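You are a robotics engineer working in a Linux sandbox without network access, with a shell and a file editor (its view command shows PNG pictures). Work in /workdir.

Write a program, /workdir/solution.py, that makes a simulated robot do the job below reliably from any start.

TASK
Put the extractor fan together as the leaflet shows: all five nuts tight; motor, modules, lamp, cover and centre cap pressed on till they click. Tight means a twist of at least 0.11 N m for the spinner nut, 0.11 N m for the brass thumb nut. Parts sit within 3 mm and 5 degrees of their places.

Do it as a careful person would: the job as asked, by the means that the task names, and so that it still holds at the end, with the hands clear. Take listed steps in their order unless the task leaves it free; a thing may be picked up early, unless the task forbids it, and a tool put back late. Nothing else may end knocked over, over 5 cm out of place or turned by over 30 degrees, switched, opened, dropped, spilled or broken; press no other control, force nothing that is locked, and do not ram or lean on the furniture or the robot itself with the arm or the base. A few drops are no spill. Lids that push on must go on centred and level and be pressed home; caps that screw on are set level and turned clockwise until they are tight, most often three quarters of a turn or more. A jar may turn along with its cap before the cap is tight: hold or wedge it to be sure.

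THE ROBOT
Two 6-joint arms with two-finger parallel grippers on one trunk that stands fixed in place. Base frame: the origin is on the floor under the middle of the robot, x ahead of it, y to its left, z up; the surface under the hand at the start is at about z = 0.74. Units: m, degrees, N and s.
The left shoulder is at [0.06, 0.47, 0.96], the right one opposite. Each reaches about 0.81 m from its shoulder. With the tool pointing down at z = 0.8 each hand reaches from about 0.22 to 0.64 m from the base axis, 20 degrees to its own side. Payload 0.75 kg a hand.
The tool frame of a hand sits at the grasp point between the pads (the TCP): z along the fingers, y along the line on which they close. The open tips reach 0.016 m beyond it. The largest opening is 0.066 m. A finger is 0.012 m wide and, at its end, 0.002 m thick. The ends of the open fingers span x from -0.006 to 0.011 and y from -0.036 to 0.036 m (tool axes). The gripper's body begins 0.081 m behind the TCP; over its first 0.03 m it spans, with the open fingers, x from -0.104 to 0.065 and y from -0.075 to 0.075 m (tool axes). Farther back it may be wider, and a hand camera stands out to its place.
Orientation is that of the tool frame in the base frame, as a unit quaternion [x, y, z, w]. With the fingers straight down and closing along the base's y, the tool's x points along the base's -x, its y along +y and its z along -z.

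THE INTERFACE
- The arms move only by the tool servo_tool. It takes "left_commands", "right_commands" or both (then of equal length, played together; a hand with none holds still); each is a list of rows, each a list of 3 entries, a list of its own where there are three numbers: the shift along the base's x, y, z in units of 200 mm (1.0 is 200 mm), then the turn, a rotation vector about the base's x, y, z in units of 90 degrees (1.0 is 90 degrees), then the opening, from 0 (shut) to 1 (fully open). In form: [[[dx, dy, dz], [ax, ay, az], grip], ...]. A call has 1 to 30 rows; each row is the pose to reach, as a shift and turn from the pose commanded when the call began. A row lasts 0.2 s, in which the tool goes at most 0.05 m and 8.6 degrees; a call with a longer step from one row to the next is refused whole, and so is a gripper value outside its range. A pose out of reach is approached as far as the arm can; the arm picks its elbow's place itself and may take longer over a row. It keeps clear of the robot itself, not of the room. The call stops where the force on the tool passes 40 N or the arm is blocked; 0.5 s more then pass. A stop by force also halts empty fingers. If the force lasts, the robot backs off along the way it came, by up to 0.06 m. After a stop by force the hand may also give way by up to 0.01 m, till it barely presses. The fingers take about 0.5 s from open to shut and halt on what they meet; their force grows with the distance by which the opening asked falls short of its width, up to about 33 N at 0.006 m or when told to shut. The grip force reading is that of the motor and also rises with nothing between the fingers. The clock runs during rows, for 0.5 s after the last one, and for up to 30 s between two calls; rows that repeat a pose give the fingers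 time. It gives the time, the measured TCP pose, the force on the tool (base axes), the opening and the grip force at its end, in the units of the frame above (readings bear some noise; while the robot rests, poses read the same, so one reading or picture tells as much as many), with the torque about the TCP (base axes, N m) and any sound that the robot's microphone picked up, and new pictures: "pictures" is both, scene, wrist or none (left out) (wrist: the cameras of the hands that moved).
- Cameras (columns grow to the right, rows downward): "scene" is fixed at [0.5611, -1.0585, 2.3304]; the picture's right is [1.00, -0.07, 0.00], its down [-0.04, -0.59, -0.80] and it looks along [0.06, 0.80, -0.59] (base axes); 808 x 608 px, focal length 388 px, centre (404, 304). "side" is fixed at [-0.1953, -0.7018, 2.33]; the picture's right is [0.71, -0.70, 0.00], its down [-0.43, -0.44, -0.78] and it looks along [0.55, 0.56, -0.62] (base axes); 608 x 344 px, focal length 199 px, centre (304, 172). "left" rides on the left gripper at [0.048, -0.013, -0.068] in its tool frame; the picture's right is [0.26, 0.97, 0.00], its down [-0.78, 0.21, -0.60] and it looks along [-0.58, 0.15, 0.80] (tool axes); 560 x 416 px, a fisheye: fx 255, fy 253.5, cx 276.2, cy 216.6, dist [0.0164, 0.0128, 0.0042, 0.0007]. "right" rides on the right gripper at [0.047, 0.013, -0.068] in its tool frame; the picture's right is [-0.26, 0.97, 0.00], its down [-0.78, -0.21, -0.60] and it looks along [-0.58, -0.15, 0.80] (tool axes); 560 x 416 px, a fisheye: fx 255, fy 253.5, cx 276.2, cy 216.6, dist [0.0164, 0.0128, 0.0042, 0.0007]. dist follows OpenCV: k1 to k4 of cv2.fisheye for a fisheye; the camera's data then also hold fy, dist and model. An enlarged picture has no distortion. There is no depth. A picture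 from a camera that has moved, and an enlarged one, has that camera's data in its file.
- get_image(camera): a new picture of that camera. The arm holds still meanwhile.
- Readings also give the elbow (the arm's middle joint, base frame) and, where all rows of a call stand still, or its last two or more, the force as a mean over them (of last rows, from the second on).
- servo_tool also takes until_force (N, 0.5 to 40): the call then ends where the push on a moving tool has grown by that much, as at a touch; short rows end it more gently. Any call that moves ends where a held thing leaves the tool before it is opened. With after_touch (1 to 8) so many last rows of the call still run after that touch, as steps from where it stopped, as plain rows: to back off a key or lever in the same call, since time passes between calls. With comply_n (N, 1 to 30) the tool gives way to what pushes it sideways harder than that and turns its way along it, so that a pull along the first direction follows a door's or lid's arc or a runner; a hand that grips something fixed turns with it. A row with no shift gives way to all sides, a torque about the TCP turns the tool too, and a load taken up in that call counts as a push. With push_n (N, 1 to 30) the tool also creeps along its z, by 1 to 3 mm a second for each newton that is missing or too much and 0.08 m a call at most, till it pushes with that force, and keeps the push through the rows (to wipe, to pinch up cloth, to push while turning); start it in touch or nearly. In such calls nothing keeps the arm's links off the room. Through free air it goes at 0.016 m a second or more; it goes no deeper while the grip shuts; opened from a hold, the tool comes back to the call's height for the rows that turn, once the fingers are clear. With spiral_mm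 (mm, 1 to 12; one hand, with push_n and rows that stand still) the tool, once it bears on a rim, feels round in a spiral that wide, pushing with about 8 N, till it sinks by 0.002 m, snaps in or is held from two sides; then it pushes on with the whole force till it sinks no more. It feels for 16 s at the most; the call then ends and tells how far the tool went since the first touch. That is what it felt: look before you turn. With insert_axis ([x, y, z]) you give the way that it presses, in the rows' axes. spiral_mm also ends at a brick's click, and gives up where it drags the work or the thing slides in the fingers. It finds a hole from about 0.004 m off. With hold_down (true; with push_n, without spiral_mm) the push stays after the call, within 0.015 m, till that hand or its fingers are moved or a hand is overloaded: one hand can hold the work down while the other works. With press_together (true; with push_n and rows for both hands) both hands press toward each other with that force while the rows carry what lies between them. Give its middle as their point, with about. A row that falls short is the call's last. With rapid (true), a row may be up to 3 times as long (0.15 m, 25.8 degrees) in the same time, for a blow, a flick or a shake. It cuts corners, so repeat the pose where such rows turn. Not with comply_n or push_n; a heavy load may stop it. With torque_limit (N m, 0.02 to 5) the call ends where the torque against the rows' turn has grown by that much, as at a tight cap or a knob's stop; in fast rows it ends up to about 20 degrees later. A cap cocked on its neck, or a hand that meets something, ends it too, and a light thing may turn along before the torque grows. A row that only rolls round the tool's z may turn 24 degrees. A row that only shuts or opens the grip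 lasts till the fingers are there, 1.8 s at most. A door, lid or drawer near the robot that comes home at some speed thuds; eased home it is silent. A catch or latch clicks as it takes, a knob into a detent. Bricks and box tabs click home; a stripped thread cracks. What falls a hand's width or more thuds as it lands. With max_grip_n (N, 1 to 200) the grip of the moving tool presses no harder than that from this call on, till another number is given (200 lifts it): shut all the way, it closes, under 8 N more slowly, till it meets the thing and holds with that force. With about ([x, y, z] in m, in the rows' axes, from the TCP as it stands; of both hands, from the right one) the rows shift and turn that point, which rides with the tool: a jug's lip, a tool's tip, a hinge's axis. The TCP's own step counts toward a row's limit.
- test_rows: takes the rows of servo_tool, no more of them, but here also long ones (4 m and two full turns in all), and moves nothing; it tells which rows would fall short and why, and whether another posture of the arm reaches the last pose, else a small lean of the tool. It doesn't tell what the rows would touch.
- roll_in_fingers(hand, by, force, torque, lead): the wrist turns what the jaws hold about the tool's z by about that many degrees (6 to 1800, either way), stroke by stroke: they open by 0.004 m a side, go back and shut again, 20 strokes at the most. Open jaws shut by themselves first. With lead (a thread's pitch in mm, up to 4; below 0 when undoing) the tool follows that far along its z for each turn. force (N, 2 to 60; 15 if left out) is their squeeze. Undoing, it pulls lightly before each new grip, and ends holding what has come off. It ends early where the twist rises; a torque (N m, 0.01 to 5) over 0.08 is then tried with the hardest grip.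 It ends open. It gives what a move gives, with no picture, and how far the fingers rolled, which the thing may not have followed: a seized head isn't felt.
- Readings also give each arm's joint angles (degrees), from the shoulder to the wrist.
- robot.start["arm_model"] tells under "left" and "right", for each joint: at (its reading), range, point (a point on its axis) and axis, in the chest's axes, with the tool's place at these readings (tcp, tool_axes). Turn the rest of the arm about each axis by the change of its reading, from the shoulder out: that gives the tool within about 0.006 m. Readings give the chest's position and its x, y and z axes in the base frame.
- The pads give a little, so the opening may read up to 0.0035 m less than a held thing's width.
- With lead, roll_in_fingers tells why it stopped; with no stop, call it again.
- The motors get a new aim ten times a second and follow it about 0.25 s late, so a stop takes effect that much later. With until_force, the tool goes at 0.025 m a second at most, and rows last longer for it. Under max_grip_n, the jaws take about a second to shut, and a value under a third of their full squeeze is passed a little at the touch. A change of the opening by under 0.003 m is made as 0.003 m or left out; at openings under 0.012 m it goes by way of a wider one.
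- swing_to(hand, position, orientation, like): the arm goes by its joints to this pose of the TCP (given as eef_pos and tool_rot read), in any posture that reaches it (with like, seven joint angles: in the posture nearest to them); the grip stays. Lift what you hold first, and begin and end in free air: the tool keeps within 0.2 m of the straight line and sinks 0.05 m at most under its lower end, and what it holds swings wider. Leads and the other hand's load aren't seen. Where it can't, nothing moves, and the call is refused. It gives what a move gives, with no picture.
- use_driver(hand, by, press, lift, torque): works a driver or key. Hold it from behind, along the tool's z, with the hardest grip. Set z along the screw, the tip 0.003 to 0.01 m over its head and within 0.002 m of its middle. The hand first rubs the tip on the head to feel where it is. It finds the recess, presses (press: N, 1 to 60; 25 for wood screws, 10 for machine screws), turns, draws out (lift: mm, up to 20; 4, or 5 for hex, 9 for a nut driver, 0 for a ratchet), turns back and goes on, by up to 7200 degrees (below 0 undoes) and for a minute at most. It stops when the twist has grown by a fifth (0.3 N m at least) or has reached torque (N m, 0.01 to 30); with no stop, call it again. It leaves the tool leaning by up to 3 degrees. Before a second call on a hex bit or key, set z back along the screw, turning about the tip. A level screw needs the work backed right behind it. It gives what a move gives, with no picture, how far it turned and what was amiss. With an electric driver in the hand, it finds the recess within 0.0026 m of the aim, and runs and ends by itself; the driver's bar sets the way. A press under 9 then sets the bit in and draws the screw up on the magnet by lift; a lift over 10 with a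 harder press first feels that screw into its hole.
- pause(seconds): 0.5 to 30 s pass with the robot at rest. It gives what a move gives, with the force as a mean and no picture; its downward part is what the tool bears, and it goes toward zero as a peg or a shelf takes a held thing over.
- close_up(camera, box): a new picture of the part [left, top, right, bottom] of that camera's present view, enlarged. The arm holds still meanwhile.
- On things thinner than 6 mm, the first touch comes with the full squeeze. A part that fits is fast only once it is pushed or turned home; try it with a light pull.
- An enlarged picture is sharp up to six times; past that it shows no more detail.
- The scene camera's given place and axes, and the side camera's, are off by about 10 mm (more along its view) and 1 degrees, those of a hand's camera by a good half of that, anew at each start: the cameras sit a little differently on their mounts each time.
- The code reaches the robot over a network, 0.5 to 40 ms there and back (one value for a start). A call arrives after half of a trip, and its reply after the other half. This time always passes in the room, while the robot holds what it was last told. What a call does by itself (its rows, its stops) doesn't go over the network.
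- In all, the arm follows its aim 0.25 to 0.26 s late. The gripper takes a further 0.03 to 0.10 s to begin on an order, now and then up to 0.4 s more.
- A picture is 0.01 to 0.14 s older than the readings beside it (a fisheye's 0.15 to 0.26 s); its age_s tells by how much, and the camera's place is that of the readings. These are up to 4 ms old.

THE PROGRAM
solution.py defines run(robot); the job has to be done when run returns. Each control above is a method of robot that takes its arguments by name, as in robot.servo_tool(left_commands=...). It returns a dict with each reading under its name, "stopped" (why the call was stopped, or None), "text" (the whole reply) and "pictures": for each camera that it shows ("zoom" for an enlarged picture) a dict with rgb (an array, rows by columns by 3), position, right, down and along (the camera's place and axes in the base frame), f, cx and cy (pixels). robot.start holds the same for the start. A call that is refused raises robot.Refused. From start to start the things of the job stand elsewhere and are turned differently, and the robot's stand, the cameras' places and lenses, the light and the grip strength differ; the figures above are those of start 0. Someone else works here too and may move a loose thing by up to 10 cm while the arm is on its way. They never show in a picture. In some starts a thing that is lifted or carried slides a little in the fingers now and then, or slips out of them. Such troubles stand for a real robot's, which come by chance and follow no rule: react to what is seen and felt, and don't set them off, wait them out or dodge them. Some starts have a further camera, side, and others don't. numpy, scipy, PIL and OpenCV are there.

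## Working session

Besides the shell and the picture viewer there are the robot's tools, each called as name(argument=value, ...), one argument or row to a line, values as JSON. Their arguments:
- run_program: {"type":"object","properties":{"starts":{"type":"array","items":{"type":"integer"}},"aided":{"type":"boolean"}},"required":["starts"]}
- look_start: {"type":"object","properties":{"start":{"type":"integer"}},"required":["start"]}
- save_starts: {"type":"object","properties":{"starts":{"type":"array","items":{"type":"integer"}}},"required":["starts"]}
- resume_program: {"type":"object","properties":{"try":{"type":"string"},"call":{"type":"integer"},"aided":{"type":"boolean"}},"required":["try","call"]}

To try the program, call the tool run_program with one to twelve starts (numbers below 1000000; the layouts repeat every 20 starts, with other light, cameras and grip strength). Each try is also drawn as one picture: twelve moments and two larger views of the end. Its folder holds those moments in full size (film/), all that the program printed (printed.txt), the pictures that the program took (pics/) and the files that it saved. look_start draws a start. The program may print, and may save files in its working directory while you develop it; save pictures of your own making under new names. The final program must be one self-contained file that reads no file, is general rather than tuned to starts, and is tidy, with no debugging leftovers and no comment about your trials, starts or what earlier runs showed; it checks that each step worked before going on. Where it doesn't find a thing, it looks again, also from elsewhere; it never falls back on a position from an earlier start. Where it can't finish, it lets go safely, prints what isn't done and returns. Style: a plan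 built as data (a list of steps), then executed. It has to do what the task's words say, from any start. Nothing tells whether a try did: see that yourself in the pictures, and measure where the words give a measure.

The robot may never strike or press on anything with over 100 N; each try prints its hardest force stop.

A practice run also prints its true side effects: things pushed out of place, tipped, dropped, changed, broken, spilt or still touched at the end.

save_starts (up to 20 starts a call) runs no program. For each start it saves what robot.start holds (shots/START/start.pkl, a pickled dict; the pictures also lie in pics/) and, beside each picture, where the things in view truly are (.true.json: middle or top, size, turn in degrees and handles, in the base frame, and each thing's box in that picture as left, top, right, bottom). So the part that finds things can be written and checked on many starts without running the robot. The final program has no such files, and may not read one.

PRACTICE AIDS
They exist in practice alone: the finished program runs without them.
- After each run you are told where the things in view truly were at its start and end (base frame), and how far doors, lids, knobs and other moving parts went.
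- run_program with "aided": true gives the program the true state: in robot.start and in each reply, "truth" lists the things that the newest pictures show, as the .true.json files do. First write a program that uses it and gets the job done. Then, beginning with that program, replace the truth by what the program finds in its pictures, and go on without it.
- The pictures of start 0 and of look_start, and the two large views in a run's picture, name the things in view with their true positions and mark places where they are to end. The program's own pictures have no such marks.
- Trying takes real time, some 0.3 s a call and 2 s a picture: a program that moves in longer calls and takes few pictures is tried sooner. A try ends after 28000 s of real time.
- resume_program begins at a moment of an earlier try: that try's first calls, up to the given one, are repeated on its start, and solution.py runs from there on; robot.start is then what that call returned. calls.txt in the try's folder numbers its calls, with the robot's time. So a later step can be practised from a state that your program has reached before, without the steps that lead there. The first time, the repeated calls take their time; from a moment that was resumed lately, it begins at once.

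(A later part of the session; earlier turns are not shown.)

```bash
cd /workdir; for s in 10 11 14; do echo ==== $s; grep -v '^ *[0-9]* *[0-9]*       \. ' runs/049_start$s/log.txt | awk '/== 1[12] /{p=1} p' | cut -c1-150 | head -42; done; cat dev/h.py | head -110
```

```text
==== 10
 292  513 == 11 press the humidity sensor in (real 608 s, cpu 73)
 292  513   hold right pitch 0 lean 0 w 22.0  0.0s
 294  516   loose humidity sensor 0.01 (other way 0.01) [ 369.5 -332.4  778.7] L178 h-111 moved [-7.6  8.1  2.6]
 296  519   scores humid 0.93
 296  519   part humidity sensor [ 351.3 -287.6  748.1] L0 h24
 296  519   hold right pitch 0 lean 0 w 22.0  0.0s
 298  522   loose humidity sensor 0.90 (other way 0.66) [ 351.  -287.6  748.8] L1 h23 moved [-0.5 -0.1  0.7]
 298  522   hold right pitch 0 lean 0 w 22.0  0.0s
 303  528    settle True [-0.2 -0.4 -0.7] F 2.7 n 4
 304  529   grab miss [ 0.5 -0.3 -0.7] w 20.9
 306  533   housing 0.61 [-0.3  0.2 -0. ] [-0.   0.  -0.1]
 306  533   held 0.69 [-0.3 -0.1 30.2] L0.0 slid [ 0.  -0.1  0.5] [-0.  -0.  -0.2] w 20.9
 309  536    settle True [-0.3 -0.1 -2.2] F 4.7 n 2
 317  544    descend [-0.4 -0.7 -0. ] F 13.7/11.1 n 8
 317  544   inserted [ 0.7 -0.3  0. ] L0 h-0
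 319  546    > servo_tool snap 
 319  546   press True F 26.1 moved [ 0.1  0.1 -0.9]
 322  549 ## done: press the humidity sensor in
 322  549 == 12 press the timer in (real 656 s, cpu 76)
 324  553   loose timer 0.60 (other way 0.45) [ 305.4 -522.1  750. ] L90 h125 moved [ 0.6 -0.3  0.5]
 324  553   hold right pitch 52 lean 38 w 34.0 relay [ 478.6 -300.   748.9] L0 h120 1.0s
 326  560   loose timer 0.52 (other way 0.44) [ 320.6 -545.1  750.1] L90 h-55 moved [-0.6  0.   0.1]
 326  560   hold right pitch 110 lean 20 w 34.0 relay [ 410.7 -307.   759.9] L90 h-30 1.1s
 328  563   loose timer 0.68 (other way 0.52) [ 305.4 -521.3  751.1] L91 h127 moved [0.6 0.7 0.9]
 328  563   hold right pitch 52 lean 38 w 34.0 relay [ 318.6 -300.   748.9] L0 h-60 1.7s
 330  566   loose timer 0.52 (other way 0.45) [ 320.7 -545.   750.1] L90 h-55 moved [-0.6 -0.6 -0.9]
 330  566   hold right pitch 110 lean 20 w 34.0 relay [ 410.7 -307.   759.9] L90 h-30 1.1s
 332  570   loose timer 0.68 (other way 0.53) [ 305.3 -521.9  751. ] L91 h127 moved [0.6 0.  0.8]
 332  570   hold right pitch 52 lean 38 w 34.0 relay [ 318.6 -300.   748.9] L0 h-60 1.2s
 334  573   loose timer 0.51 (other way 0.44) [ 320.8 -545.1  750.3] L90 h-55 moved [-0.4 -0.1 -0.6]
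 334  573   hold right pitch 110 lean 20 w 34.0 relay [ 410.7 -307.   759.9] L90 h-30 1.3s
 336  577   loose timer 0.68 (other way 0.52) [ 305.2 -521.8  751. ] L91 h126 moved [0.3 0.2 0.5]
 336  577   hold right pitch 52 lean 38 w 34.0 relay [ 318.6 -300.   748.9] L0 h-60 1.1s
 338  580   loose timer 0.50 (other way 0.44) [ 320.9 -545.   750.4] L90 h-55 moved [-0.2 -0.2 -0.5]
 338  580   hold right pitch 110 lean 20 w 34.0 relay [ 410.7 -307.   759.9] L90 h-30 1.7s
 340  584   loose timer 0.70 (other way 0.56) [ 305.  -521.7  750.9] L91 h127 moved [0.1 0.3 0.4]
 340  584   hold right pitch 52 lean 38 w 34.0 relay [ 318.6 -300.   748.9] L0 h-60 1.0s
 342  587   loose timer 0.50 (other way 0.45) [ 320.7 -545.1  750.1] L90 h-55 moved [-0.2 -0.4 -0.6]
 342  587   hold right pitch 110 lean 20 w 34.0 relay [ 410.7 -307.   759.9] L90 h-30 1.1s
 344  590   loose timer 0.69 (other way 0.58) [ 305.1 -521.8  751.1] L91 h126 moved [0.3 0.3 0.9]
 344  590   hold right pitch 52 lean 38 w 34.0 relay [ 318.6 -300.   748.9] L0 h-60 1.0s
 346  594   loose timer 0.50 (other way 0.45) [ 320.9 -545.4  750.6] L90 h-55 moved [-0.1 -0.5 -0.3]
==== 11
 279  474 == 11 press the humidity sensor in (real 555 s, cpu 58)
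 281  478   loose humidity sensor 0.66 (other way 0.46) [ 583.  -357.5  750.5] L89 h-103 moved [-0.2 -0.5  0.2]
 281  478   hold right pitch 110 lean 20 w 22.0 relay [ 358.2 -233.   759.9] L90 h-120 1.5s
 283  483   loose humidity sensor 0.56 (other way 0.40) [ 583.3 -357.8  751.3] L92 h-102 moved [ 0.4 -0.2  0.2]
 283  483   hold right pitch 110 lean 20 w 22.0 relay [ 358.2 -233.   759.9] L90 h-120 1.8s
 289  491    settle True [-0.2 -0.1 -1. ] F 4.7 n 5
 290  492   grab miss [-1.4  0.2 -1. ] w 20.9
 296  501    descend [-2.3 -0.4  0.3] F 8.7/8.5 n 4
 298  504   hold right pitch 52 lean 38 w 22.0 relay [ 370.4 -240.   748.9] L0 h-150 1.1s
 300  510   loose humidity sensor 0.56 (other way 0.48) [ 384.9 -246.3  759.9] L90 h-120 moved [0.1 0.2 0.1]
 300  510   hold right pitch 44 lean 46 w 22.0 relay [ 430.4 -300.   748.9] L0 h-0 0.5s
 302  517   loose humidity sensor 0.60 (other way 0.17) [ 360.5 -232.9  759.4] L89 h-120 moved [-0.1 -0.5 -0.4]
 302  517   hold right pitch 52 lean 38 w 22.0 relay [ 370.4 -240.   748.9] L0 h-150 0.9s
 304  525   loose humidity sensor 0.57 (other way 0.48) [ 384.8 -246.5  760.1] L89 h-120 moved [0.  0.3 0.6]
 304  525   hold right pitch 44 lean 46 w 22.0 relay [ 430.4 -300.   748.9] L0 h-0 0.5s
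 306  532   loose humidity sensor 0.61 (other way 0.35) [ 360.4 -232.5  759.5] L89 h60 moved [-0.1  0.  -0.5]
 306  532   hold right pitch 52 lean 38 w 22.0 relay [ 370.4 -240.   748.9] L0 h30 1.0s
 308  540   loose humidity sensor 0.54 (other way 0.48) [ 384.8 -246.4  759.7] L89 h60 moved [0.1 0.2 0.1]
 308  540   hold right pitch 44 lean 46 w 22.0 relay [ 430.4 -300.   748.9] L0 h-180 0.4s
 310  548   loose humidity sensor 0.61 (other way 0.36) [ 360.5 -233.   759.4] L89 h60 moved [-0.  -0.7 -0.2]
 310  548   hold right pitch 52 lean 38 w 22.0 relay [ 370.4 -240.   748.9] L0 h30 0.9s
 312  556   loose humidity sensor 0.55 (other way 0.46) [ 384.6 -246.5  760. ] L89 h-120 moved [-0.2  0.5  0.5]
 312  556   hold right pitch 44 lean 46 w 22.0 relay [ 430.4 -300.   748.9] L0 h-0 0.4s
 314  563   loose humidity sensor 0.59 (other way 0.33) [ 360.4 -233.1  759.2] L89 h-121 moved [ 0.  -0.6 -0.7]
 314  563   hold right pitch 52 lean 38 w 22.0 relay [ 370.4 -240.   748.9] L0 h-150 1.1s
 316  571   loose humidity sensor 0.56 (other way 0.53) [ 384.7 -246.5  760. ] L89 h-120 moved [0.1 0.6 0.6]
 316  571   hold right pitch 44 lean 46 w 22.0 relay [ 430.4 -300.   748.9] L0 h-0 0.7s
 318  579   loose humidity sensor 0.61 (other way 0.34) [ 360.5 -232.9  759.2] L89 h-120 moved [ 0.  -0.4 -0.6]
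 318  579   hold right pitch 52 lean 38 w 22.0 relay [ 370.4 -240.   748.9] L0 h-150 1.2s
 320  587   loose humidity sensor 0.53 (other way 0.46) [ 384.5 -246.7  759.7] L89 h-120 moved [-0.3  0.2  0.4]
 320  587   hold right pitch 44 lean 46 w 22.0 relay [ 430.4 -300.   748.9] L0 h-0 0.9s
 322  595   loose humidity sensor 0.61 (other way 0.34) [ 360.5 -232.8  759.4] L89 h-120 moved [ 0.2 -0.1 -0.2]
 322  595   hold right pitch 52 lean 38 w 22.0 relay [ 370.4 -240.   748.9] L0 h-150 1.2s
 324  603   loose humidity sensor 0.54 (other way 0.46) [ 384.7 -246.5  760.3] L90 h-120 moved [-0.   0.2  0.7]
 324  603   hold right pitch 44 lean 46 w 22.0 relay [ 430.4 -300.   748.9] L0 h-0 0.5s
 326  611   loose humidity sensor 0.62 (other way 0.19) [ 360.6 -232.9  759.2] L89 h60 moved [ 0.2 -0.3 -0.9]
 326  611   hold right pitch 52 lean 38 w 22.0 relay [ 370.4 -240.   748.9] L0 h30 1.1s
 328  619   loose humidity sensor 0.55 (other way 0.51) [ 384.6 -246.4  760.2] L89 h-120 moved [-0.3  0.4  0.9]
 328  619 ## humidity sensor: the humidity sensor could not be taken; trying again
 332  627   loose humidity sensor 0.62 (other way 0.48) [ 360.  -232.5  759.4] L90 h-120 moved [-0.3 -0.  -0.8]
 332  627   hold right pitch 52 lean 38 w 22.0 relay [ 370.4 -240.   748.9] L0 h-150 1.0s
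 334  634   loose humidity sensor 0.55 (other way 0.48) [ 384.5 -246.6  759.9] L90 h-120 moved [ 0.3 -0.2  0.5]
==== 14
 291  488 == 11 press the humidity sensor in (real 571 s, cpu 54)
 291  488   hold right pitch 0 lean 0 w 22.0  0.0s
 293  490   loose humidity sensor 0.87 (other way 0.63) [ 386.4 -214.7  748.5] L0 h6 moved [ 0.5 -1.1  0.5]
 293  490   hold right pitch 0 lean 0 w 22.0  0.0s
 298  496    settle True [ 0.1  1.1 -0.5] F 4.6 n 4
 299  497   grab miss [-0.   1.3 -0. ] w 20.8
 301  500   housing 0.63 [-0.2 -0.1 -0. ] [ 0.  0. -0.]
 301  500   held 0.73 [-1.5 -0.2 28.9] L0.7 slid [-0.  -0.2 -0.1] [ 0.1 -0.7  0.4] w 20.8
 304  503    settle True [ 0.4  0.2 -2.4] F 4.2 n 2
 311  510    descend [-0.3 -0.8 -0.2] F 10.6/9.5 n 7
 311  510   inserted [0.3 0.8 0.2] L0 h0
 314  512    > servo_tool snap 
 314  512   press True F 24.3 moved [ 0.2 -0.  -1.2]
 317  516 ## done: press the humidity sensor in
 317  516 == 12 press the timer in (real 605 s, cpu 55)
 319  522   loose timer 0.63 (other way 0.44) [ 509.  -478.8  750.6] L90 h107 moved [-1.6  0.8  1.5]
 319  522   hold right pitch 52 lean 38 w 34.0 relay [ 407.6 -260.   748.9] L0 h120 1.1s
 321  528   loose timer 0.61 (other way 0.51) [ 517.1 -505.5  750.5] L90 h-74 moved [-0.1  0.  -0.1]
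 321  528   hold right pitch 90 lean 1 w 34.0 relay [ 439.7 -247.   759.9] L90 h-30 2.2s
 323  535   loose timer 0.02 (other way 0.02) [ 500.9 -500.5  771.9] L179 h160 moved [-12.5  -8.3   7.4]
 325  539   scores timer 0.71
 325  539   part timer [ 537.8 -527.3  749.8] L90 h108
 327  542   loose timer 0.65 (other way 0.50) [ 537.5 -526.7  750.8] L90 h107 moved [-0.3  0.5  1. ]
 327  542   hold right pitch 52 lean 38 w 34.0 relay [ 407.6 -260.   748.9] L0 h120 0.6s
 329  549   loose timer 0.57 (other way 0.47) [ 545.9 -553.6  750.7] L90 h-74 moved [ 0.2 -0.1 -0.1]
 329  549   hold right pitch 90 lean 1 w 34.0 relay [ 439.7 -247.   759.9] L90 h-30 2.5s
 331  554   loose timer 0.60 (other way 0.47) [ 537.5 -526.4  751. ] L89 h109 moved [-0.1  0.5  0.5]
 331  554   hold right pitch 52 lean 38 w 34.0 relay [ 407.6 -260.   748.9] L0 h120 0.5s
 333  558   loose timer 0.53 (other way 0.48) [ 545.9 -553.6  751.3] L90 h-75 moved [ 0.1 -0.4  0.1]
 333  558   hold right pitch 90 lean 2 w 34.0 relay [ 439.7 -247.   759.9] L90 h-30 2.6s
 335  563   loose timer 0.61 (other way 0.51) [ 537.4 -526.6  751. ] L89 h110 moved [-0.2  0.2 -0.2]
 335  563   hold right pitch 52 lean 38 w 34.0 relay [ 407.6 -260.   748.9] L0 h120 0.5s
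 337  566   loose timer 0.57 (other way 0.49) [ 545.8 -553.5  750.8] L90 h-74 moved [ 0.1 -0.2 -0.4]
 337  566   hold right pitch 90 lean 1 w 34.0 relay [ 439.7 -247.   759.9] L90 h-30 2.6s
 339  571   loose timer 0.61 (other way 0.50) [ 537.3 -526.6  750.7] L89 h108 moved [-0.2  0.1  0.1]
 339  571   hold right pitch 52 lean 38 w 34.0 relay [ 407.6 -260.   748.9] L0 h120 0.7s
 341  575   loose timer 0.59 (other way 0.51) [ 545.6 -553.7  750.6] L90 h-74 moved [-0.  -0.4 -0.3]
 341  575   hold right pitch 90 lean 1 w 34.0 relay [ 439.7 -247.   759.9] L90 h-30 2.6s
 343  581   loose timer 0.63 (other way 0.48) [ 537.4 -526.4  751.2] L89 h109 moved [0.1 0.6 0.7]
 343  581   hold right pitch 52 lean 38 w 34.0 relay [ 407.6 -260.   748.9] L0 h120 0.6s
 345  584   loose timer 0.54 (other way 0.48) [ 545.8 -553.8  750.9] L90 h-75 moved [ 0.1 -0.6 -0.6]
 345  584   hold right pitch 90 lean 1 w 34.0 relay [ 439.7 -247.   759.9] L90 h-30 2.8s


# ---- dev harness
import pickle, time, sys, io, traceback
np.set_printoptions(precision=1, suppress=True, linewidth=220)
RESUME=globals().get('RESUME')
G=dict(link=None,t0=time.time(),ov=0)
LOG=open('log.txt','w',buffering=1); _print=print
def log(*a): _print('%4d %4.0f'%(G['link'].count,G['link'].readings['clock']) if G['link'] and hasattr(G['link'],'count') else '',*a,file=LOG)
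def print(*a):
    log('##',*a)
    if not str(a[0]).startswith('done'):
        _print(*a); G['tr']=G.get('tr',0)+1
        if G['tr']>GL.get('PATIENCE',5): raise Abort
class Abort(Exception): pass
def overlay(view,items,tag):
    im=view.rgb.copy()
    for shape,pose in items:
        for p in view.edges(shape,pose)[1]: cv2.circle(im,tuple(int(c) for c in np.rint(p*16)),14,(255,0,255),-1,cv2.LINE_AA,4)
    cv2.imwrite('ov_%04d_%s.jpg'%(G['link'].count,tag),im[...,::-1])
def wrap(owner,name,after=None,before=None):
    f=getattr(owner,name) if not isinstance(owner,dict) else owner[name]
    def g(*a,**k):
        c=before(*a,**k) if before else None
        r=f(*a,**k)
        if after: after(r,c,*a,**k)
        return r
    if isinstance(owner,dict): owner[name]=g
    else: setattr(owner,name,g)
def pv(p): return '%s L%.0f h%.0f'%(p[:3,3],lean(p)/DEG,heading(p)/DEG)
def _call(r,c,s,name,**k):
    s.count=getattr(s,'count',0)+1; G['link']=s
    if r.get('heard') or r.get('stopped'): log('   >',name,r.get('heard') or '',r.get('stopped') or '')
    if 'spiral_mm' in k: log('   spiral',[l for l in r['text'].split('\n') if not l.startswith(('left_','right_','chest','clock','left joints','right joints','stops so'))])
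wrap(Link,'call',_call)
def _look(v,c,arm,*a):
    G['view']=v; pickle.dump(dict(f=v.focal,cx=v.centre[0]+.5,cy=v.centre[1]+.5,pose=v.pose,tool=arm.tool(),width=round(arm.width()),neutral=v.neutral,png=cv2.imencode('.png',v.rgb)[1]),open('v_%04d.pkl'%G['link'].count,'wb'))
wrap(Arm,'look',_look)
GL=globals()
def _rh(m,c,view,shape,pose,*a):
    d=to_vector(inverse(pose)@m.pose); log('  housing %.2f'%m.score,d[:3],d[3:]/DEG); G['hm']=(shape,m.pose)
wrap(GL,'refind_housing',_rh)
wrap(GL,'search_housing',lambda m,c,*a:log('  search housing %.2f'%m.score,pv(m.pose)))
wrap(GL,'search_flat',lambda m,c,*a:log('  flat %.2f'%m.score,pv(m.pose)))
wrap(GL,'sight_fingers',lambda m,c,*a:log('  fingers',m and '%.2f'%m.score))
wrap(GL,'calibrate',lambda r,c,arm,f,h,*a:len(h)>5 and log('  cal',pv(r[0]),r[1]))
wrap(GL,'examine',lambda m,c,*a:G.update(ex=m))
wrap(GL,'rate',lambda m,c,*a:G.setdefault('rates',[]).append(m))
def _assign(sc,c,s,*a): log('  scores',' '.join('%s %.2f'%(p.kind.name[:5],v) for p,v in sc.items()))
wrap(Bench,'_assign',_assign)
def _fp(r,c,s):
    for p in c: log('  part',p.kind.name,'LOST' if p.lost else pv(p.pose))
wrap(Bench,'find_parts',_fp,lambda s:[p for p in s.parts if p.lost])
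def _ml(r,c,s,arm,p):
    m=G['ex']; o=[x.score for x in G['rates'] if x.pose[:3,2]@m.pose[:3,2]<.5]
    log('  loose',p.kind.name,'%.2f (other way %.2f)'%(m.score,max(o,default=0)),pv(m.pose),'moved',p.kind.middle(m.pose)-p.kind.middle(c)); overlay(G['view'],[(p.kind.shape,m.pose)],'loose')
wrap(Bench,'measure_loose',_ml,lambda s,arm,p:(G.update(rates=[]),p.pose)[1])
def _mh(r,c,s,arm):
    p,h=arm.load; v=G['view']; d=to_vector(h@inverse(c)); v.screens.pop(); m=fit([v],p.kind.shape,arm.tool()@h,.3)
    log('  held %.2f'%m.score,h[:3,3],'L%.1f'%(lean(DOWN@h)/DEG),'slid',p.kind.middle(h)-p.kind.middle(c),d[3:]/DEG,'w %.1f'%arm.width()); overlay(v,[(p.kind.shape,arm.tool()@h),G['hm']],'held')
wrap(Bench,'measure_held',_mh,lambda s,arm:arm.load[1])
def _ms(r,c,s,arm,p,reach):
    m=max(G['rates'],key=lambda m:m.score); log('  seated %.2f'%m.score,pv(inverse(s.housing@p.seat)@m.pose)); overlay(G['view'],[(p.kind.shape,m.pose)],'seated')
wrap(Bench,'measure_seated',_ms,lambda *a:G.update(rates=[]))
wrap(Fitter,'_plan_hold',lambda h,c,s,p,f,n:log('  hold',h.arm.name,'pitch %.0f lean %.0f'%(lean(DOWN@inverse(p.pose)@h.tool)/DEG,lean(DOWN@h.tool)/DEG),'w',h.width,'relay '+pv(h.relay) if h.relay is not None else '','%.1fs'%(time.time()-c)),lambda *a:time.time())
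wrap(Fitter,'_drag',lambda r,c,s,arm,hold,w,way:log('  dragged',arm.name,pv(way[0]),'->',pv(way[-1]),'got',pv(s.housing),'hold',hold[:3,3],'pitch %.0f'%(lean(DOWN@hold)/DEG)))
wrap(GL,'grab',lambda r,c,arm,goal,w:log('  grab miss',miss(arm,goal,PAD)[:3],'w %.1f'%arm.width()))
wrap(GL,'settle',lambda r,c,arm,goal,tip,*a:log('   settle',r,miss(arm,goal,tip)[:3],'F',arm.push(),'n',G['link'].count-c),lambda *a:G['link'].count)
wrap(GL,'descend',lambda r,c,arm,goal,tip,f,s:log('   descend',miss(arm,goal,tip)[:3],'F %.1f/%.1f'%(arm.push(),f),'n',G['link'].count-c),lambda *a:G['link'].count)
wrap(Fitter,'_insert',lambda r,c,s,arm,f,seat:log('  inserted',pv(inverse(s.housing@seat)@arm.tool()@arm.load[1])))
wrap(Fitter,'_press',lambda r,c,s,arm:log('  press',r,'F',arm.push(),'moved',arm.tool()[:3,3]-c),lambda s,arm:arm.tool()[:3,3])
def _roll(r,c,arm,angle,step=None,torque=None):
    if torque: f=G['fitting']; log('   roll',r,'%.0f'%(arm.joints()[5]/DEG),(inverse(G['fitter'].housing@f.seat)@arm.tool()@move(z=FINGERTIP+f.kind.tips))[:3,3],'F',arm.push(),'w %.1f'%arm.width())
wrap(Arm,'roll',_roll)
NAMED={id(v):k for k,v in GL.items() if isinstance(v,(Kind,Shape))}; NAMED.update({id(f):i for i,(n,f) in enumerate(FITTINGS)})
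class Pk(pickle.Pickler):
    def persistent_id(s,o): return NAMED.get(id(o)) if isinstance(o,(Kind,Shape,Fitting)) else None
class Up(pickle.Unpickler):
    def persistent_load(s,i): return FITTINGS[i][1] if isinstance(i,int) else GL[i]
def state_of(f):
    idx=f.parts.index
    return dict(f={k:v for k,v in f.__dict__.items() if k not in('link','arms','parts')},parts=[p.__dict__ for p in f.parts],arms=[{**a.__dict__,'link':None,'load':a.load and (idx(a.load[0]),a.load[1])} for a in f.arms],link={k:v for k,v in f.link.__dict__.items() if k!='robot'}|{'readings':{k:v for k,v in f.link.readings.items() if k!='pictures'}})
def restore(path,robot):
    D=Up(open(path,'rb')).load(); f=Fitter.__new__(Fitter); f.__dict__.update(D['f']); f.link=Link.__new__(Link); f.link.__dict__.update(D['link']); f.link.robot=robot; f.parts=[Part(**p) for p in D['parts']]; f.arms=[]
    for d in D['arms']:
        a=Arm.__new__(Arm); a.__dict__.update(d); a.link=f.link; a.load=a.load and (f.parts[a.load[0]],a.load[1]); f.arms.append(a)
    G['link']=f.link; G['fitter']=f; return f
def stepper(i,name,action):
    def go(f,*a):
        G['fitter']=f; G['fitting']=a[0] if a else None
        if G.get('step')!=i: Pk(open('state%d.pkl'%i,'wb')).dump(state_of(f))
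        G['step']=i; log('== %d %s (real %.0f s, cpu %.0f)'%(i,name,time.time()-G['t0'],time.process_time())); getattr(f,action.__name__)(*a)
    return go
PLAN=[(n,stepper(i,n,a),x) for i,(n,a,x) in enumerate(PLAN)]
def run(robot):
    try:
        if RESUME: carry_out(restore('/workdir/runs/%s/state%d.pkl'%RESUME[:2],robot),PLAN[RESUME[1]:RESUME[2]])
        else: carry_out(Fitter(robot,[f for _,f in FITTINGS]),PLAN[:GL.get('LAST')])
    except Abort: log('ABORT'); _print('ABORT')
    except Exception: log(traceback.format_exc()); raise
    log('END real %.0f'%(time.time()-G['t0'])); _print('END',G['link'].readings['clock'])
def _det(r,c,s,name,**k):
    if 'out of reach' in r.get('text',''): log('   TEXT',[l for l in r['text'].split('\n') if 'reach' in l or 'joint' in l])
    if GL.get('DETAIL') and G.get('fitting') and getattr(G['fitting'],'thread',None):
        f=G['fitting']
        for arm in G['fitter'].arms:
            P=inverse(G['fitter'].housing@f.seat); T=move(z=FINGERTIP+f.kind.tips); p=(P@arm.tool()@T)[:3,3]
            if length(p)<40: log('      .',name[:5],p,'aim',(P@arm.tool(arm.aim-arm.sag)@T)[:3,3],'L%.1f'%(lean(DOWN@arm.tool())/DEG),'roll %.0f'%(arm.joints()[5]/DEG),'w %.1f'%arm.width(),'F',np.array(arm.reading('wrist_force')),'M %.2f'%arm.reading('moment')[2],'sag',arm.sag/DEG)
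wrap(Link,'call',_det)
```

```bash
cd /workdir; cat dev/v.py; cat src/s2_models.py | sed -n '/def module_shape/,/^def /p'; rm -f pics/a.png; python dev/v.py 4 400 1.0 runs/049_start2/ov_0349_loose.jpg runs/049_start2/ov_0351_loose.jpg runs/049_start10/ov_0324_loose.jpg runs/049_start10/ov_0326_loose.jpg runs/049_start14/ov_0319_loose.jpg runs/049_start14/ov_0321_loose.jpg runs/049_start11/ov_0300_loose.jpg runs/049_start11/ov_0302_loose.jpg runs/049_start2/ov_0330_loose.jpg runs/049_start2/ov_0332_loose.jpg runs/049_start2/ov_0334_loose.jpg runs/049_start11/ov_0281_loose.jpg
```

```text
"""v.py cols size crop file... : sheet of saved views"""
import sys,pickle,cv2,numpy as np
cols,size,crop=int(sys.argv[1]),int(sys.argv[2]),float(sys.argv[3]); ims=[]
for f in sys.argv[4:]:
    im=cv2.imdecode(pickle.load(open(f,'rb'))['png'],1)[...,::-1] if f.endswith('pkl') else cv2.imread(f)
    h=im.shape[0]; a=int(h*(1-crop)/2); im=cv2.resize(im[a:h-a,a:h-a],(size,size),interpolation=cv2.INTER_CUBIC)
    if im.mean()<90: im=np.clip(255*(im/255.)**.65,0,255).astype(np.uint8)
    cv2.putText(im,f.split('/')[-2][:3]+f.split('start')[-1][:-4]+' %d'%h,(3,14),0,.45,(255,0,255)); ims.append(im)
ims+=[0*ims[0]]*(-len(ims)%cols)
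cv2.imwrite('/workdir/pics/a.png',np.vstack([np.hstack(ims[i:i+cols]) for i in range(0,len(ims),cols)]))
def module_shape(depth):
    shape = Shape(1.5)
    shape.box((-10.9, 10.9), (-depth / 2, depth / 2), (0.1, 27.8), edged=True)
    shape.tube(0, 5, 27, 29.6)
    shape.circle(5, 29.6)
    return shape


def cover_shape():
```

View /workdir/pics/a.png

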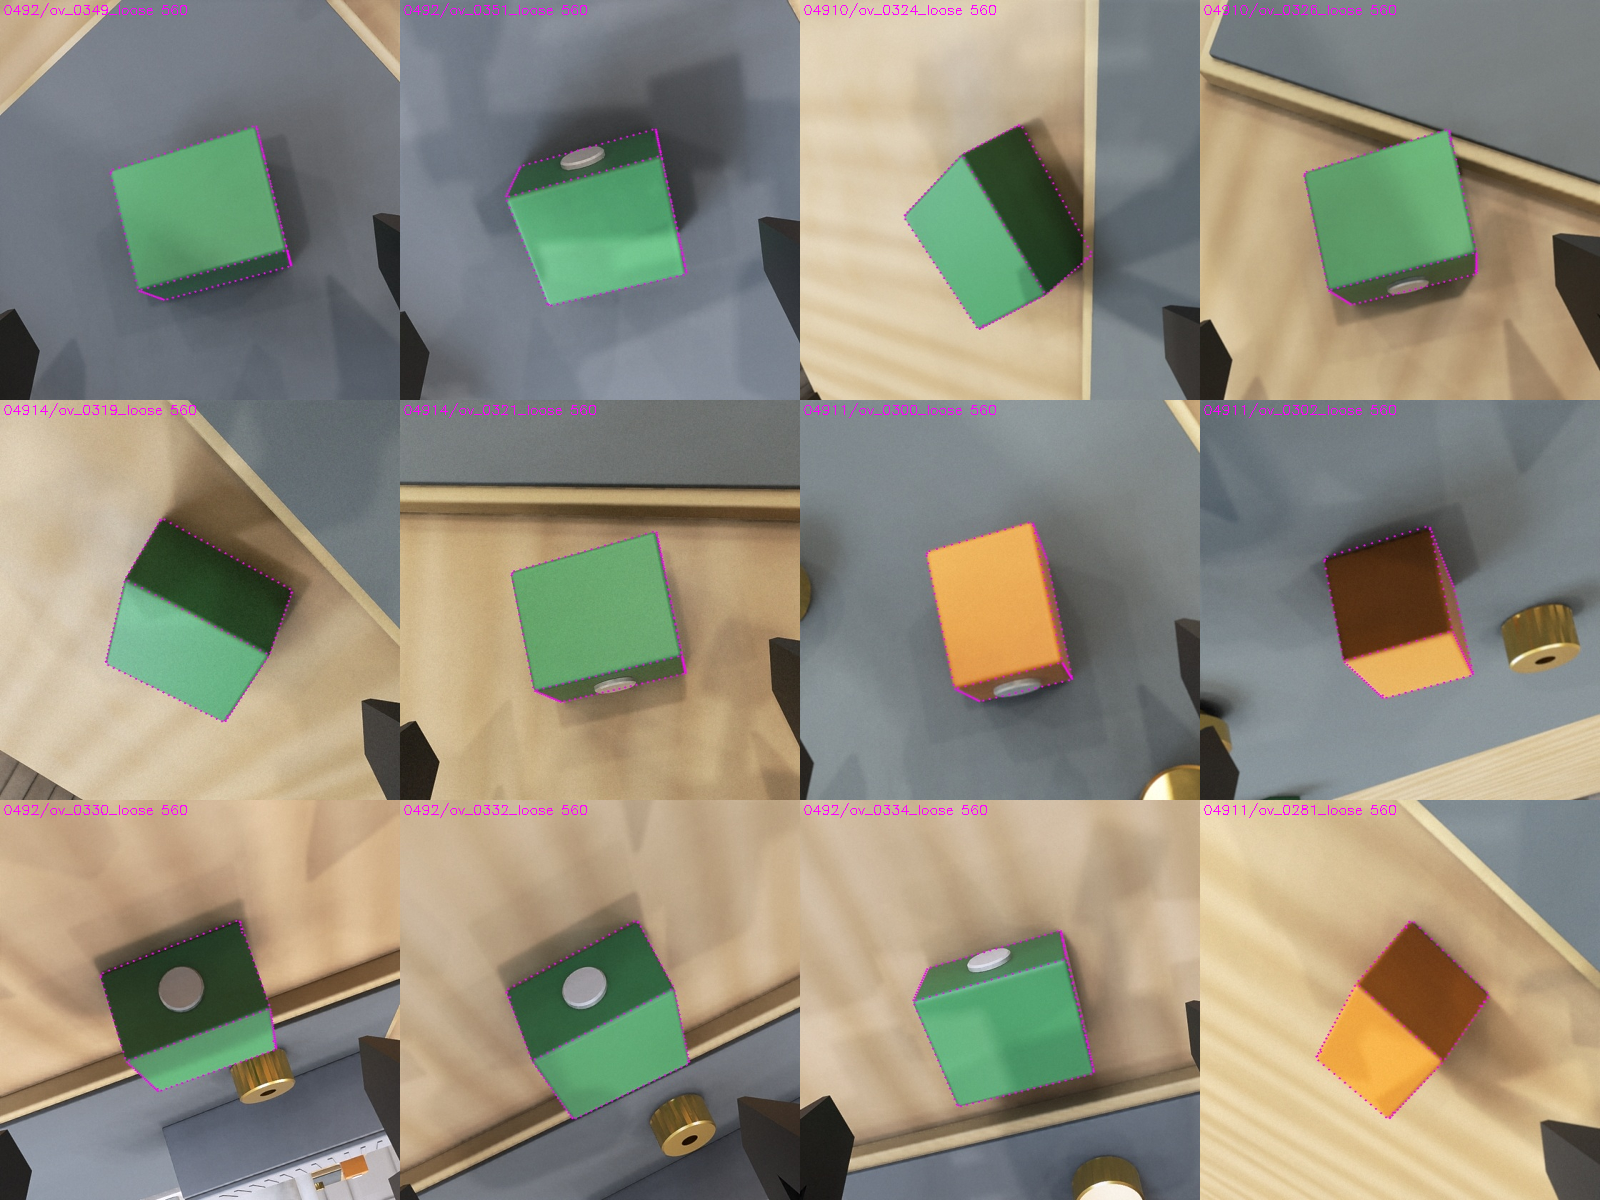

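```bash
cd /workdir; grep -n "left the tool" runs/049_start11/log.txt | cut -c1-200; awk '/== 9 /{p=1} /== 10 /{p=0} p' runs/049_start11/log.txt | cut -c1-150 | sed 's/sag.*//' | tail -n +10 | head -90
```

```text
174: 222  400    > servo_tool  stopped in row 15 (left hand): the held thing left the tool; the commanded pose is now the measured one
177: 223  401 ## spinner nut: the left hand stopped: stopped in row 15 (left hand): the held thing left the tool; the commanded pose is now the measured one; trying again
496: 607 1273    > servo_tool  stopped in row 16 (left hand): the held thing left the tool; the commanded pose is now the measured one
499: 608 1274 ## thumb nut: the left hand stopped: stopped in row 16 (left hand): the held thing left the tool; the commanded pose is now the measured one; trying again
515: 624 1299    > servo_tool  stopped in row 5 (left hand): the held thing left the tool; the commanded pose is now the measured one
518: 625 1300 ## thumb nut: the left hand stopped: stopped in row 5 (left hand): the held thing left the tool; the commanded pose is now the measured one; trying again
 175  309   held 0.57 [-1.2  0.2 18.5] L1.0 slid [-0.7  0.1 -0.2] [-0.8 -0.6  0. ] w 22.9
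 176  310       . servo [ 2.5  0.7 19.6] aim [-4.5 -2.3 16.6] L0.1 roll -148 w 22.9 F [-3.5  5.7  2.7] M -0.02 
 177  311       . servo [ 3.2  0.1 16.1] aim [ 3.7 -0.1 13.9] L0.2 roll -148 w 22.9 F [ 2.8 -3.8  4.3] M -0.04 
 178  312       . servo [ 1.  -0.3 11.8] aim [-0.  -2.   5.6] L0.3 roll -147 w 22.9 F [ 2.5 -5.2  3.6] M 0.07 
 179  313       . servo [ 1.4  0.1 10. ] aim [-2.9 -0.6  1.5] L0.3 roll -147 w 22.9 F [ 2.3 -4.3  5.2] M -0.06 
 179  313    settle True [-0.2  0.2 -2.4] F 5.2 n 3
 180  314       . servo [0.7 0.1 8.4] aim [-2.8 -0.4 -0.3] L0.3 roll -147 w 22.9 F [ 2.4 -5.8  4.6] M -0.05 
 181  315       . servo [0.5 0.  6.7] aim [-2.8 -0.4 -2.3] L0.2 roll -148 w 22.9 F [ 0.5 -2.   4. ] M 0.07 
 182  316       . servo [ 0.3 -0.5  5.1] aim [-2.8 -0.4 -4.3] L0.3 roll -148 w 22.9 F [ 0.3 -1.8  7.1] M 0.09 
 183  317       . servo [ 0.5 -0.5  5.1] aim [-3.   0.1 -6.3] L0.3 roll -147 w 22.9 F [ 1.6 -6.  10.7] M 0.08 
 183  317    descend [ 0.4 -0.7 -6.1] F 10.7/9.5 n 4
 183  317   inserted [ 0.8 -0.2  6.1] L0 h-0
 184  318       . servo [ 0.9 -0.2  5.3] aim [-2.4  0.4 -8.3] L0.4 roll -147 w 22.9 F [ 1.7 -2.3  1.3] M 0.01 
 185  319       . servo [ 1.2 -0.   5. ] aim [ 1.  -0.2  5.1] L0.1 roll -147 w 22.9 F [ 5.7 -9.6 12. ] M -0.01 
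 186  323       . servo [1.9 1.9 4.5] aim [ 0.7 -0.3 -4.9] L0.6 roll 159 w 22.9 F [ 5.6 -6.7  7.9] M 0.02 
 186  323    roll False 159 [1.9 1.9 4.5] F 7.9 w 22.9
 187  324       . servo [0.8 1.5 4.5] aim [ 0.7 -0.3 -4.9] L0.3 roll 160 w 22.9 F [ 1.1 -1.8 -1.5] M 0.02 
 188  325       . servo [-0.4 -0.3  3.1] aim [ 0.  -0.   4.5] L0.1 roll 160 w 31.9 F [ 5.5 -8.1 -0.4] M 0.01 
 189  329       . servo [-0.2 -0.3  3.2] aim [ 0.  -0.   4.5] L0.0 roll -160 w 31.9 F [  5.5 -10.4  -0.5] M -0.03 
 190  330       . servo [-0.7 -0.1  3.2] aim [ 0.  -0.   4.5] L0.2 roll -160 w 22.7 F [ 1.1 -1.2 -0.2] M 0.02 
 191  331       . servo [-0.4  0.1  3. ] aim [ 0.  -0.   4.5] L0.1 roll -160 w 22.7 F [ 4.4 -7.2 12.1] M -0.01 
 192  336       . servo [-0.4  0.   2. ] aim [-0.3 -0.  -5.5] L0.3 roll 160 w 22.7 F [-7.1 12.7  1.3] M 0.00 
 192  336    roll False 160 [-0.4  0.   2. ] F 1.3 w 22.7
 193  336       . servo [-2.  -1.2  2.9] aim [-0.3 -0.  -5.5] L0.2 roll 160 w 22.7 F [-10.9  19.6  -0.1] M 0.02 
 194  337       . servo [-1.8 -0.6  2.9] aim [ 0.  -0.   3.6] L0.2 roll 160 w 31.7 F [ 0.1  0.6 -0.2] M 0.01 
 195  341       . servo [-2.1 -1.   3.1] aim [ 0.  -0.   3.6] L0.3 roll -159 w 31.7 F [-4.2  7.3 -1.1] M 0.02 
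 196  342       . servo [-1.7 -1.   3.1] aim [ 0.  -0.   3.6] L0.2 roll -160 w 22.1 F [-4.3  7.8  0.2] M 0.02 
 197  343       . servo [-0.9 -0.8  3. ] aim [ 0.  -0.   3.6] L0.0 roll -160 w 22.1 F [ 0.7 -1.9  9.7] M 0.01 
 198  347       . servo [-0.1  0.5  2.1] aim [-0.3 -0.  -6.4] L0.6 roll 160 w 22.1 F [-1.9  3.3  6.7] M 0.03 
 198  347    roll False 160 [-0.1  0.5  2.1] F 6.7 w 22.1
 199  348       . servo [-1.5 -0.7  2.5] aim [-0.3 -0.  -6.4] L0.1 roll 160 w 22.1 F [-9.1 15.5  0.1] M -0.02 
 200  349       . servo [-1.6 -0.7  2.9] aim [ 0.  -0.   2.7] L0.1 roll 160 w 32.2 F [-8.  14.6 -2.4] M -0.01 
 201  352       . servo [-0.5  0.1  4. ] aim [ 0.  -0.   2.7] L0.2 roll -159 w 32.2 F [ 1.2 -2.5  0.9] M -0.02 
 202  354       . servo [-0.4 -1.   3.8] aim [ 0.  -0.   2.7] L0.1 roll -160 w 22.3 F [-7.  11.3  0.3] M -0.04 
 203  354       . servo [-0.1 -0.9  3.7] aim [ 0.  -0.   2.7] L0.1 roll -160 w 22.3 F [-3.3  5.  10.2] M 0.03 
 204  360       . servo [1.6 2.8 2.8] aim [-0.3 -0.  -7.3] L1.2 roll 160 w 22.3 F [-6.3 12.2  2.6] M 0.03 
 204  360    roll False 160 [1.6 2.8 2.8] F 2.6 w 22.3
 205  361       . servo [-1.1  0.2  2.7] aim [-0.3 -0.  -7.3] L0.2 roll 160 w 22.3 F [-7.  15.1 -0.7] M 0.02 
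 206  362       . servo [-1.1 -0.   2.9] aim [ 0.  -0.   1.8] L0.1 roll 160 w 32.2 F [-5.2 10.5 -0.9] M 0.02 
 207  366       . servo [0.3 0.1 4.2] aim [ 0.  -0.   1.8] L0.3 roll -160 w 32.2 F [ 6.3 -9.5  1.6] M 0.04 
 208  367       . servo [ 0.4 -1.2  4.2] aim [ 0.  -0.   1.8] L0.2 roll -160 w 22.5 F [-7.1  9.7  0.8] M -0.03 
 209  368       . servo [ 0.8 -1.1  4. ] aim [ 0.  -0.   1.8] L0.3 roll -160 w 22.5 F [ 1.  -3.1 14.8] M 0.02 
 210  373       . servo [2.3 3.5 2.6] aim [-0.3 -0.  -8.2] L1.4 roll 160 w 22.3 F [-4.7  9.6  2.6] M 0.03 
 210  373    roll False 160 [2.3 3.5 2.6] F 2.6 w 22.3
 211  374       . servo [-1.6  0.7  2.8] aim [-0.3 -0.  -8.2] L0.2 roll 160 w 22.3 F [-7.4 14.7 -0.2] M 0.00 
 212  375       . servo [-1.2 -0.2  2.9] aim [ 0. -0.  1.] L0.2 roll 160 w 32.4 F [-0.2  0.7  0.3] M 0.06 
 213  379       . servo [-0.2 -0.6  3.4] aim [ 0. -0.  1.] L0.2 roll -159 w 32.4 F [ 0.8 -3.5  1.3] M 0.02 
 214  380       . servo [ 0.5 -1.1  3.2] aim [ 0. -0.  1.] L0.3 roll -160 w 22.1 F [ 5.8 -9.8  5.3] M 0.03 
 215  380       . servo [ 1.4 -1.   2.8] aim [ 0. -0.  1.] L0.7 roll -160 w 21.8 F [ 4.7 -9.5 13. ] M -0.02 
 216  387       . servo [3.4 4.7 1.4] aim [-0.3 -0.  -9. ] L1.7 roll 160 w 21.2 F [1.8 0.3 4.7] M 0.04 
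 216  387    roll False 160 [3.4 4.7 1.4] F 4.7 w 21.2
 217  388       . servo [-0.   2.7  1.4] aim [-0.3 -0.  -9. ] L0.6 roll 160 w 21.2 F [-0.6  3.1  0.3] M 0.04 
 218  389       . servo [-1.4  1.6  1.5] aim [ 0.  -0.   0.5] L0.2 roll 160 w 32.2 F [-4.3  9.1 -1.2] M -0.06 
 219  392       . servo [-0.4  0.1  1.8] aim [ 0.  -0.   0.5] L0.3 roll -159 w 32.2 F [  6.3 -11.8  -0.1] M -0.03 
 220  394       . servo [-0.6 -1.5  1.6] aim [ 0.  -0.   0.5] L0.2 roll -160 w 21.8 F [ 0.3 -2.7  0.6] M -0.02 
 221  395       . servo [ 0.2 -1.5  1.4] aim [ 0.  -0.   0.5] L0.3 roll -160 w 21.6 F [ 2.7 -5.6  9.4] M -0.01 
 222  400    > servo_tool  stopped in row 15 (left hand): the held thing left the tool; the commanded pose is now the measured one
 222  400       . servo [2.4 7.4 0.8] aim [-0.3 -0.  -9.5] L2.0 roll 159 w 18.2 F [ 2.5 -4.7  0.6] M 0.02 
 223  401       . swing [2.4 7.4 0.7] aim [2.4 7.4 0.8] L2.0 roll 159 w 18.2 F [ 1.2 -0.5 -0.7] M 0.02 
 223  401 ## spinner nut: the left hand stopped: stopped in row 15 (left hand): the held thing left the tool; the commanded pose is now the measured o
 224  402       . servo [2.4 7.4 0.8] aim [2.4 7.4 0.8] L2.0 roll 159 w 29.2 F [ 2.2 -2.6 -0.7] M 0.01 
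 227  409   housing 0.71 [-5.7 -6.   0.2] [ 0.  -0.1 -0.5]
 229  411   housing 0.68 [-0.1 -0.6  0. ] [ 0. -0. -0.]
 229  411   seated 0.74 [0.  0.  0.1] L0 h-0
 230  417       . servo [ 0.8  1.5 38.6] aim [10.   2.3 63.3] L0.2 roll -141 w 66.1 F [-7.6 13.4  0.8] M -0.02 
 231  418       . servo [-1.4  0.4  7.7] aim [ 0.8  2.2 33.1] L0.3 roll -141 w 38.0 F [ 3.1 -3.7  4.7] M 0.00 
 232  420       . servo [-2.8 -1.8  0.2] aim [-5.8 -1.  -2.2] L0.5 roll -141 w 38.0 F [-5.9 12.   2. ] M -0.02 
 233  420       . servo [ 1.7  0.8 -0. ] aim [-3.7 -3.1 -6.2] L0.8 roll -141 w 38.0 F [ 4.1 -5.7  3.3] M 0.07 
 234  421       . servo [-0.5 -0.2 -0.4] aim [-1.1 -0.8 -6.5] L0.2 roll -141 w 38.0 F [-0.7  2.5  2. ] M 0.00 
 234  421    settle True [ 0.2 -0.5  0.5] F 2.0 n 3
 235  423       . servo [-0.5  0.1 -0.5] aim [-3.3 -1.9 -6.7] L0.3 roll -141 w 22.3 F [-0.6  1.2  3.3] M -0.01 
 235  423   grab miss [-0.1 -0.5  0.5] w 22.3
 236  424       . servo [-0.5  0.2 -0.5] aim [-3.3 -1.9 -6.7] L0.4 roll -140 w 22.3 F [-4.6  6.2 -2.4] M -0.01 
 237  425       . servo [-0.1  0.4 -0.6] aim [-0.5  0.1 -0.5] L0.5 roll -140 w 22.3 F [ 1.4 -2.2 12.7] M -0.08 
 238  426    > servo_tool  stopped in row 3 (left hand): the torque grew by the amount asked; the commanded pose is now the measured one
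 238  426       . servo [ 1.2 -0.3 -0.4] aim [ -0.8   0.1 -10.5] L0.7 roll -124 w 22.3 F [ 3.1 -4.9 -2. ] M -0.02 
 239  426       . swing [ 1.2 -0.3 -0.5] aim [ 1.2 -0.3 -0.4] L0.8 roll -125 w 22.1 F [-1.5  2.   0.3] M 0.18 
 239  426    roll True -125 [ 1.2 -0.3 -0.5] F 0.3 w 22.1
 240  427       . servo [-0.9 -0.5 -0.1] aim [ 1.2 -0.3 -0.4] L0.3 roll -125 w 22.1 F [-5.   8.7 -2.9] M 0.11 
 241  428       . servo [-0.8 -0.6 -0. ] aim [0.  0.  0.5] L0.3 roll -124 w 31.1 F [-3.3  7.8 -1.1] M 0.06 
 242  429       . servo [-0.5 -0.2  1.1] aim [0.  0.  0.5] L0.2 roll -159 w 31.1 F [-3.8  8.4  0. ] M 0.04 
 243  430       . servo [-0.3 -0.3  1.2] aim [0.  0.  0.5] L0.1 roll -160 w 22.1 F [-4.2  7.7  0.2] M -0.03 
 244  431       . servo [0.  0.1 0.8] aim [0.  0.  0.5] L0.0 roll -160 w 22.1 F [ 0.2 -0.1 20.5] M 0.03 
 245  433    > servo_tool  stopped in row 4 (left hand): the torque grew by the amount asked; the commanded pose is now the measured one
 245  433       . servo [ 3.4 -0.3  0.3] aim [ -0.4  -0.1 -15.5] L1.1 roll -145 w 22.3 F [ 3.5 -5.3  1.7] M -0.18 
 246  434       . swing [ 3.4 -0.2  0.3] aim [ 3.4 -0.3  0.3] L1.1 roll -145 w 22.3 F [ 1.2 -3.6  2.4] M 0.05 
 246  434    roll True -145 [ 3.4 -0.2  0.3] F 2.4 w 22.3
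 247  435       . servo [ 3.5 -0.2  0.3] aim [ 3.4 -0.3  0.3] L1.2 roll -145 w 35.5 F [-2.   4.2  0.3] M 0.07 
 249  436   housing 0.64 [-0.5  3.6 -0. ] [-0.   0.1  6.2]
 249  436   seated 0.63 [-0.1  0.   0.5] L0 h0
```

```bash
cd /workdir; awk '/== 15 /{p=1} p' runs/049_start11/log.txt | cut -c1-150 | sed 's/sag.*//' | grep -B12 -A8 "left the tool" | head -90; grep "== \|END" runs/049_start11/log.txt | cut -c1-90
```

```text
 597 1254       . servo [-0.9  2.2  0.7] aim [-0.  -0.   0.5] L0.6 roll -159 w 27.2 F [-1.8  5.1 -0.9] M -0.05 
 598 1255       . servo [-1.1  1.9  0.9] aim [-0.  -0.   0.5] L0.4 roll -160 w 18.4 F [-3.9  9.9  0.9] M 0.00 
 599 1256       . servo [-1.   2.   0.6] aim [-0.  -0.   0.5] L0.5 roll -160 w 18.4 F [-1.8  4.7 12.8] M 0.07 
 600 1260    > servo_tool  stopped in row 13 (left hand): the torque grew by the amount asked; the commanded pose is now the measured one
 600 1260       . servo [ 1.2  0.4 -0.4] aim [-0.3  0.  -9.5] L1.3 roll 100 w 18.4 F [-0.4  0.9 -0.2] M -0.31 
 601 1260       . swing [ 1.2  0.3 -0.4] aim [ 1.2  0.4 -0.4] L1.4 roll 100 w 18.2 F [ 2.  -7.   1.6] M 0.12 
 601 1260    roll True 100 [ 1.2  0.3 -0.4] F 1.6 w 18.2
 602 1261       . servo [-2.   1.8  0.1] aim [ 1.2  0.4 -0.4] L0.3 roll 101 w 18.2 F [-3.9 12.3 -0.5] M 0.05 
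 603 1263       . servo [-1.6  1.5  0.3] aim [-0.  -0.   0.5] L0.5 roll 101 w 27.2 F [ 0.4  1.2 -0.7] M -0.03 
 604 1266       . servo [-1.1  1.3  0.5] aim [-0.  -0.   0.5] L0.4 roll -160 w 27.2 F [-0.4  1.1 -0.4] M 0.04 
 605 1267       . servo [-1.   1.8  0.6] aim [-0.  -0.   0.5] L0.4 roll -160 w 18.4 F [ 0.6 -1.8  0.1] M -0.04 
 606 1267       . servo [ 1.6  1.3 -0.5] aim [-0.  -0.   0.5] L1.3 roll -160 w 18.2 F [-2.5  5.6 17. ] M -0.13 
 607 1273    > servo_tool  stopped in row 16 (left hand): the held thing left the tool; the commanded pose is now the measured one
 607 1273       . servo [ 4.2 -9.7 -1.7] aim [ -0.4   0.  -15.5] L1.7 roll -88 w 11.0 F [-2.9  5.  -0.8] M -0.10 
 608 1274       . swing [ 4.2 -9.8 -1.7] aim [ 4.2 -9.7 -1.7] L1.8 roll -88 w 11.0 F [ 1.7 -7.   1. ] M -0.04 
 608 1274 ## thumb nut: the left hand stopped: stopped in row 16 (left hand): the held thing left the tool; the commanded pose is now the measured one
 609 1275       . servo [ 4.6 -9.1 -1.7] aim [ 4.2 -9.7 -1.7] L2.1 roll -88 w 22.0 F [ 2.9 -7.4 -0.3] M -0.01 
 612 1279   housing 0.64 [0.1 1.7 0.1] [-0.1  0.  -0.9]
 614 1282   housing 0.48 [ 0.4  0.7 -0. ] [0.  0.  0.3]
 614 1282   seated 0.71 [-1.  -0.4 -0.7] L1 h-0
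 615 1288       . servo [-2.7 -0.9 38.3] aim [ 8.3 -0.6 67.1] L0.6 roll -152 w 66.1 F [-2.4  5.2  2.1] M -0.03 
 616 1290       . servo [2.5 0.7 8.3] aim [-7.4 -1.6 29.5] L0.4 roll -151 w 34.0 F [ 0.8 -4.4  4.9] M 0.00 
 617 1290       . servo [-0.4 -0.2  3.6] aim [-2.2 -0.1 -0.5] L0.3 roll -151 w 34.0 F [ 0.8 -3.   5.1] M -0.03 
 618 1291       . servo [-1.2  0.2  1.2] aim [-4.9 -0.8 -4.7] L0.6 roll -151 w 34.0 F [ 0.7 -1.3  5. ] M -0.01 
 619 1292       . servo [-1.3 -0.3 -0.3] aim [-4.7 -0.  -6.4] L0.7 roll -152 w 34.0 F [-1.7  5.1  4.3] M 0.05 
 620 1293       . servo [ 0.1 -0.3 -0.8] aim [-3.  -1.8 -6.8] L0.4 roll -152 w 34.0 F [0.5 1.1 4. ] M -0.01 
 620 1293    settle True [0.3 0.2 0.8] F 4.0 n 4
 621 1295       . servo [ 0.5 -0.6 -1.1] aim [-1.8 -1.5 -7.1] L0.2 roll -152 w 18.0 F [ 1.8 -5.9 10.1] M 0.09 
 621 1295   grab miss [0.5 0.6 1.1] w 18.0
 622 1296       . servo [ 0.4 -0.7 -1. ] aim [-1.8 -1.5 -7.1] L0.2 roll -152 w 18.0 F [-3.   7.3 -2.9] M 0.00 
 623 1296       . servo [ 0.5 -0.5 -1.1] aim [ 0.5 -0.6 -1.1] L0.2 roll -152 w 18.0 F [-1.7  2.9 13.7] M 0.03 
 624 1299    > servo_tool  stopped in row 5 (left hand): the held thing left the tool; the commanded pose is now the measured one
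 624 1299       . servo [ 1.8 -7.5 -1.7] aim [  0.3  -0.6 -11.1] L0.7 roll -63 w 0.0 F [-2.2  5.7 -1.6] M -0.01 
 625 1300       . swing [ 1.5 -7.6 -1.7] aim [ 1.8 -7.5 -1.7] L0.7 roll -64 w 0.0 F [-1.2  3.5 -2. ] M 0.00 
 625 1300 ## thumb nut: the left hand stopped: stopped in row 5 (left hand): the held thing left the tool; the commanded pose is now the measured one;
 625 1300 ABORT
 625 1300 END real 1567
   2    2 == 0 calibrate the left arm (real 1 s, cpu 1)
  22   38 == 1 find the leaflet (real 42 s, cpu 6)
  24   45 == 2 find the left board (real 47 s, cpu 6)
  26   48 == 3 calibrate the right arm (real 51 s, cpu 7)
  46   86 == 4 find the right board (real 91 s, cpu 12)
  48   90 == 5 find the parts (real 95 s, cpu 12)
  81  170 == 6 bring the housing within reach (real 196 s, cpu 45)
  94  198 == 7 press the motor in (real 225 s, cpu 48)
 132  254 == 8 put the impeller on (real 285 s, cpu 52)
 164  290 == 9 tighten the spinner nut (real 328 s, cpu 54)
 249  436 == 10 press the lamp in (real 514 s, cpu 57)
 279  474 == 11 press the humidity sensor in (real 555 s, cpu 58)
 470 1054 == 12 press the timer in (real 1174 s, cpu 155)
 494 1084 == 13 press the cover on (real 1219 s, cpu 156)
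 515 1126 == 14 put the grille on (real 1269 s, cpu 157)
 541 1161 == 15 tighten thumb nut 1 (real 1311 s, cpu 160)
 625 1300 END real 1567
```

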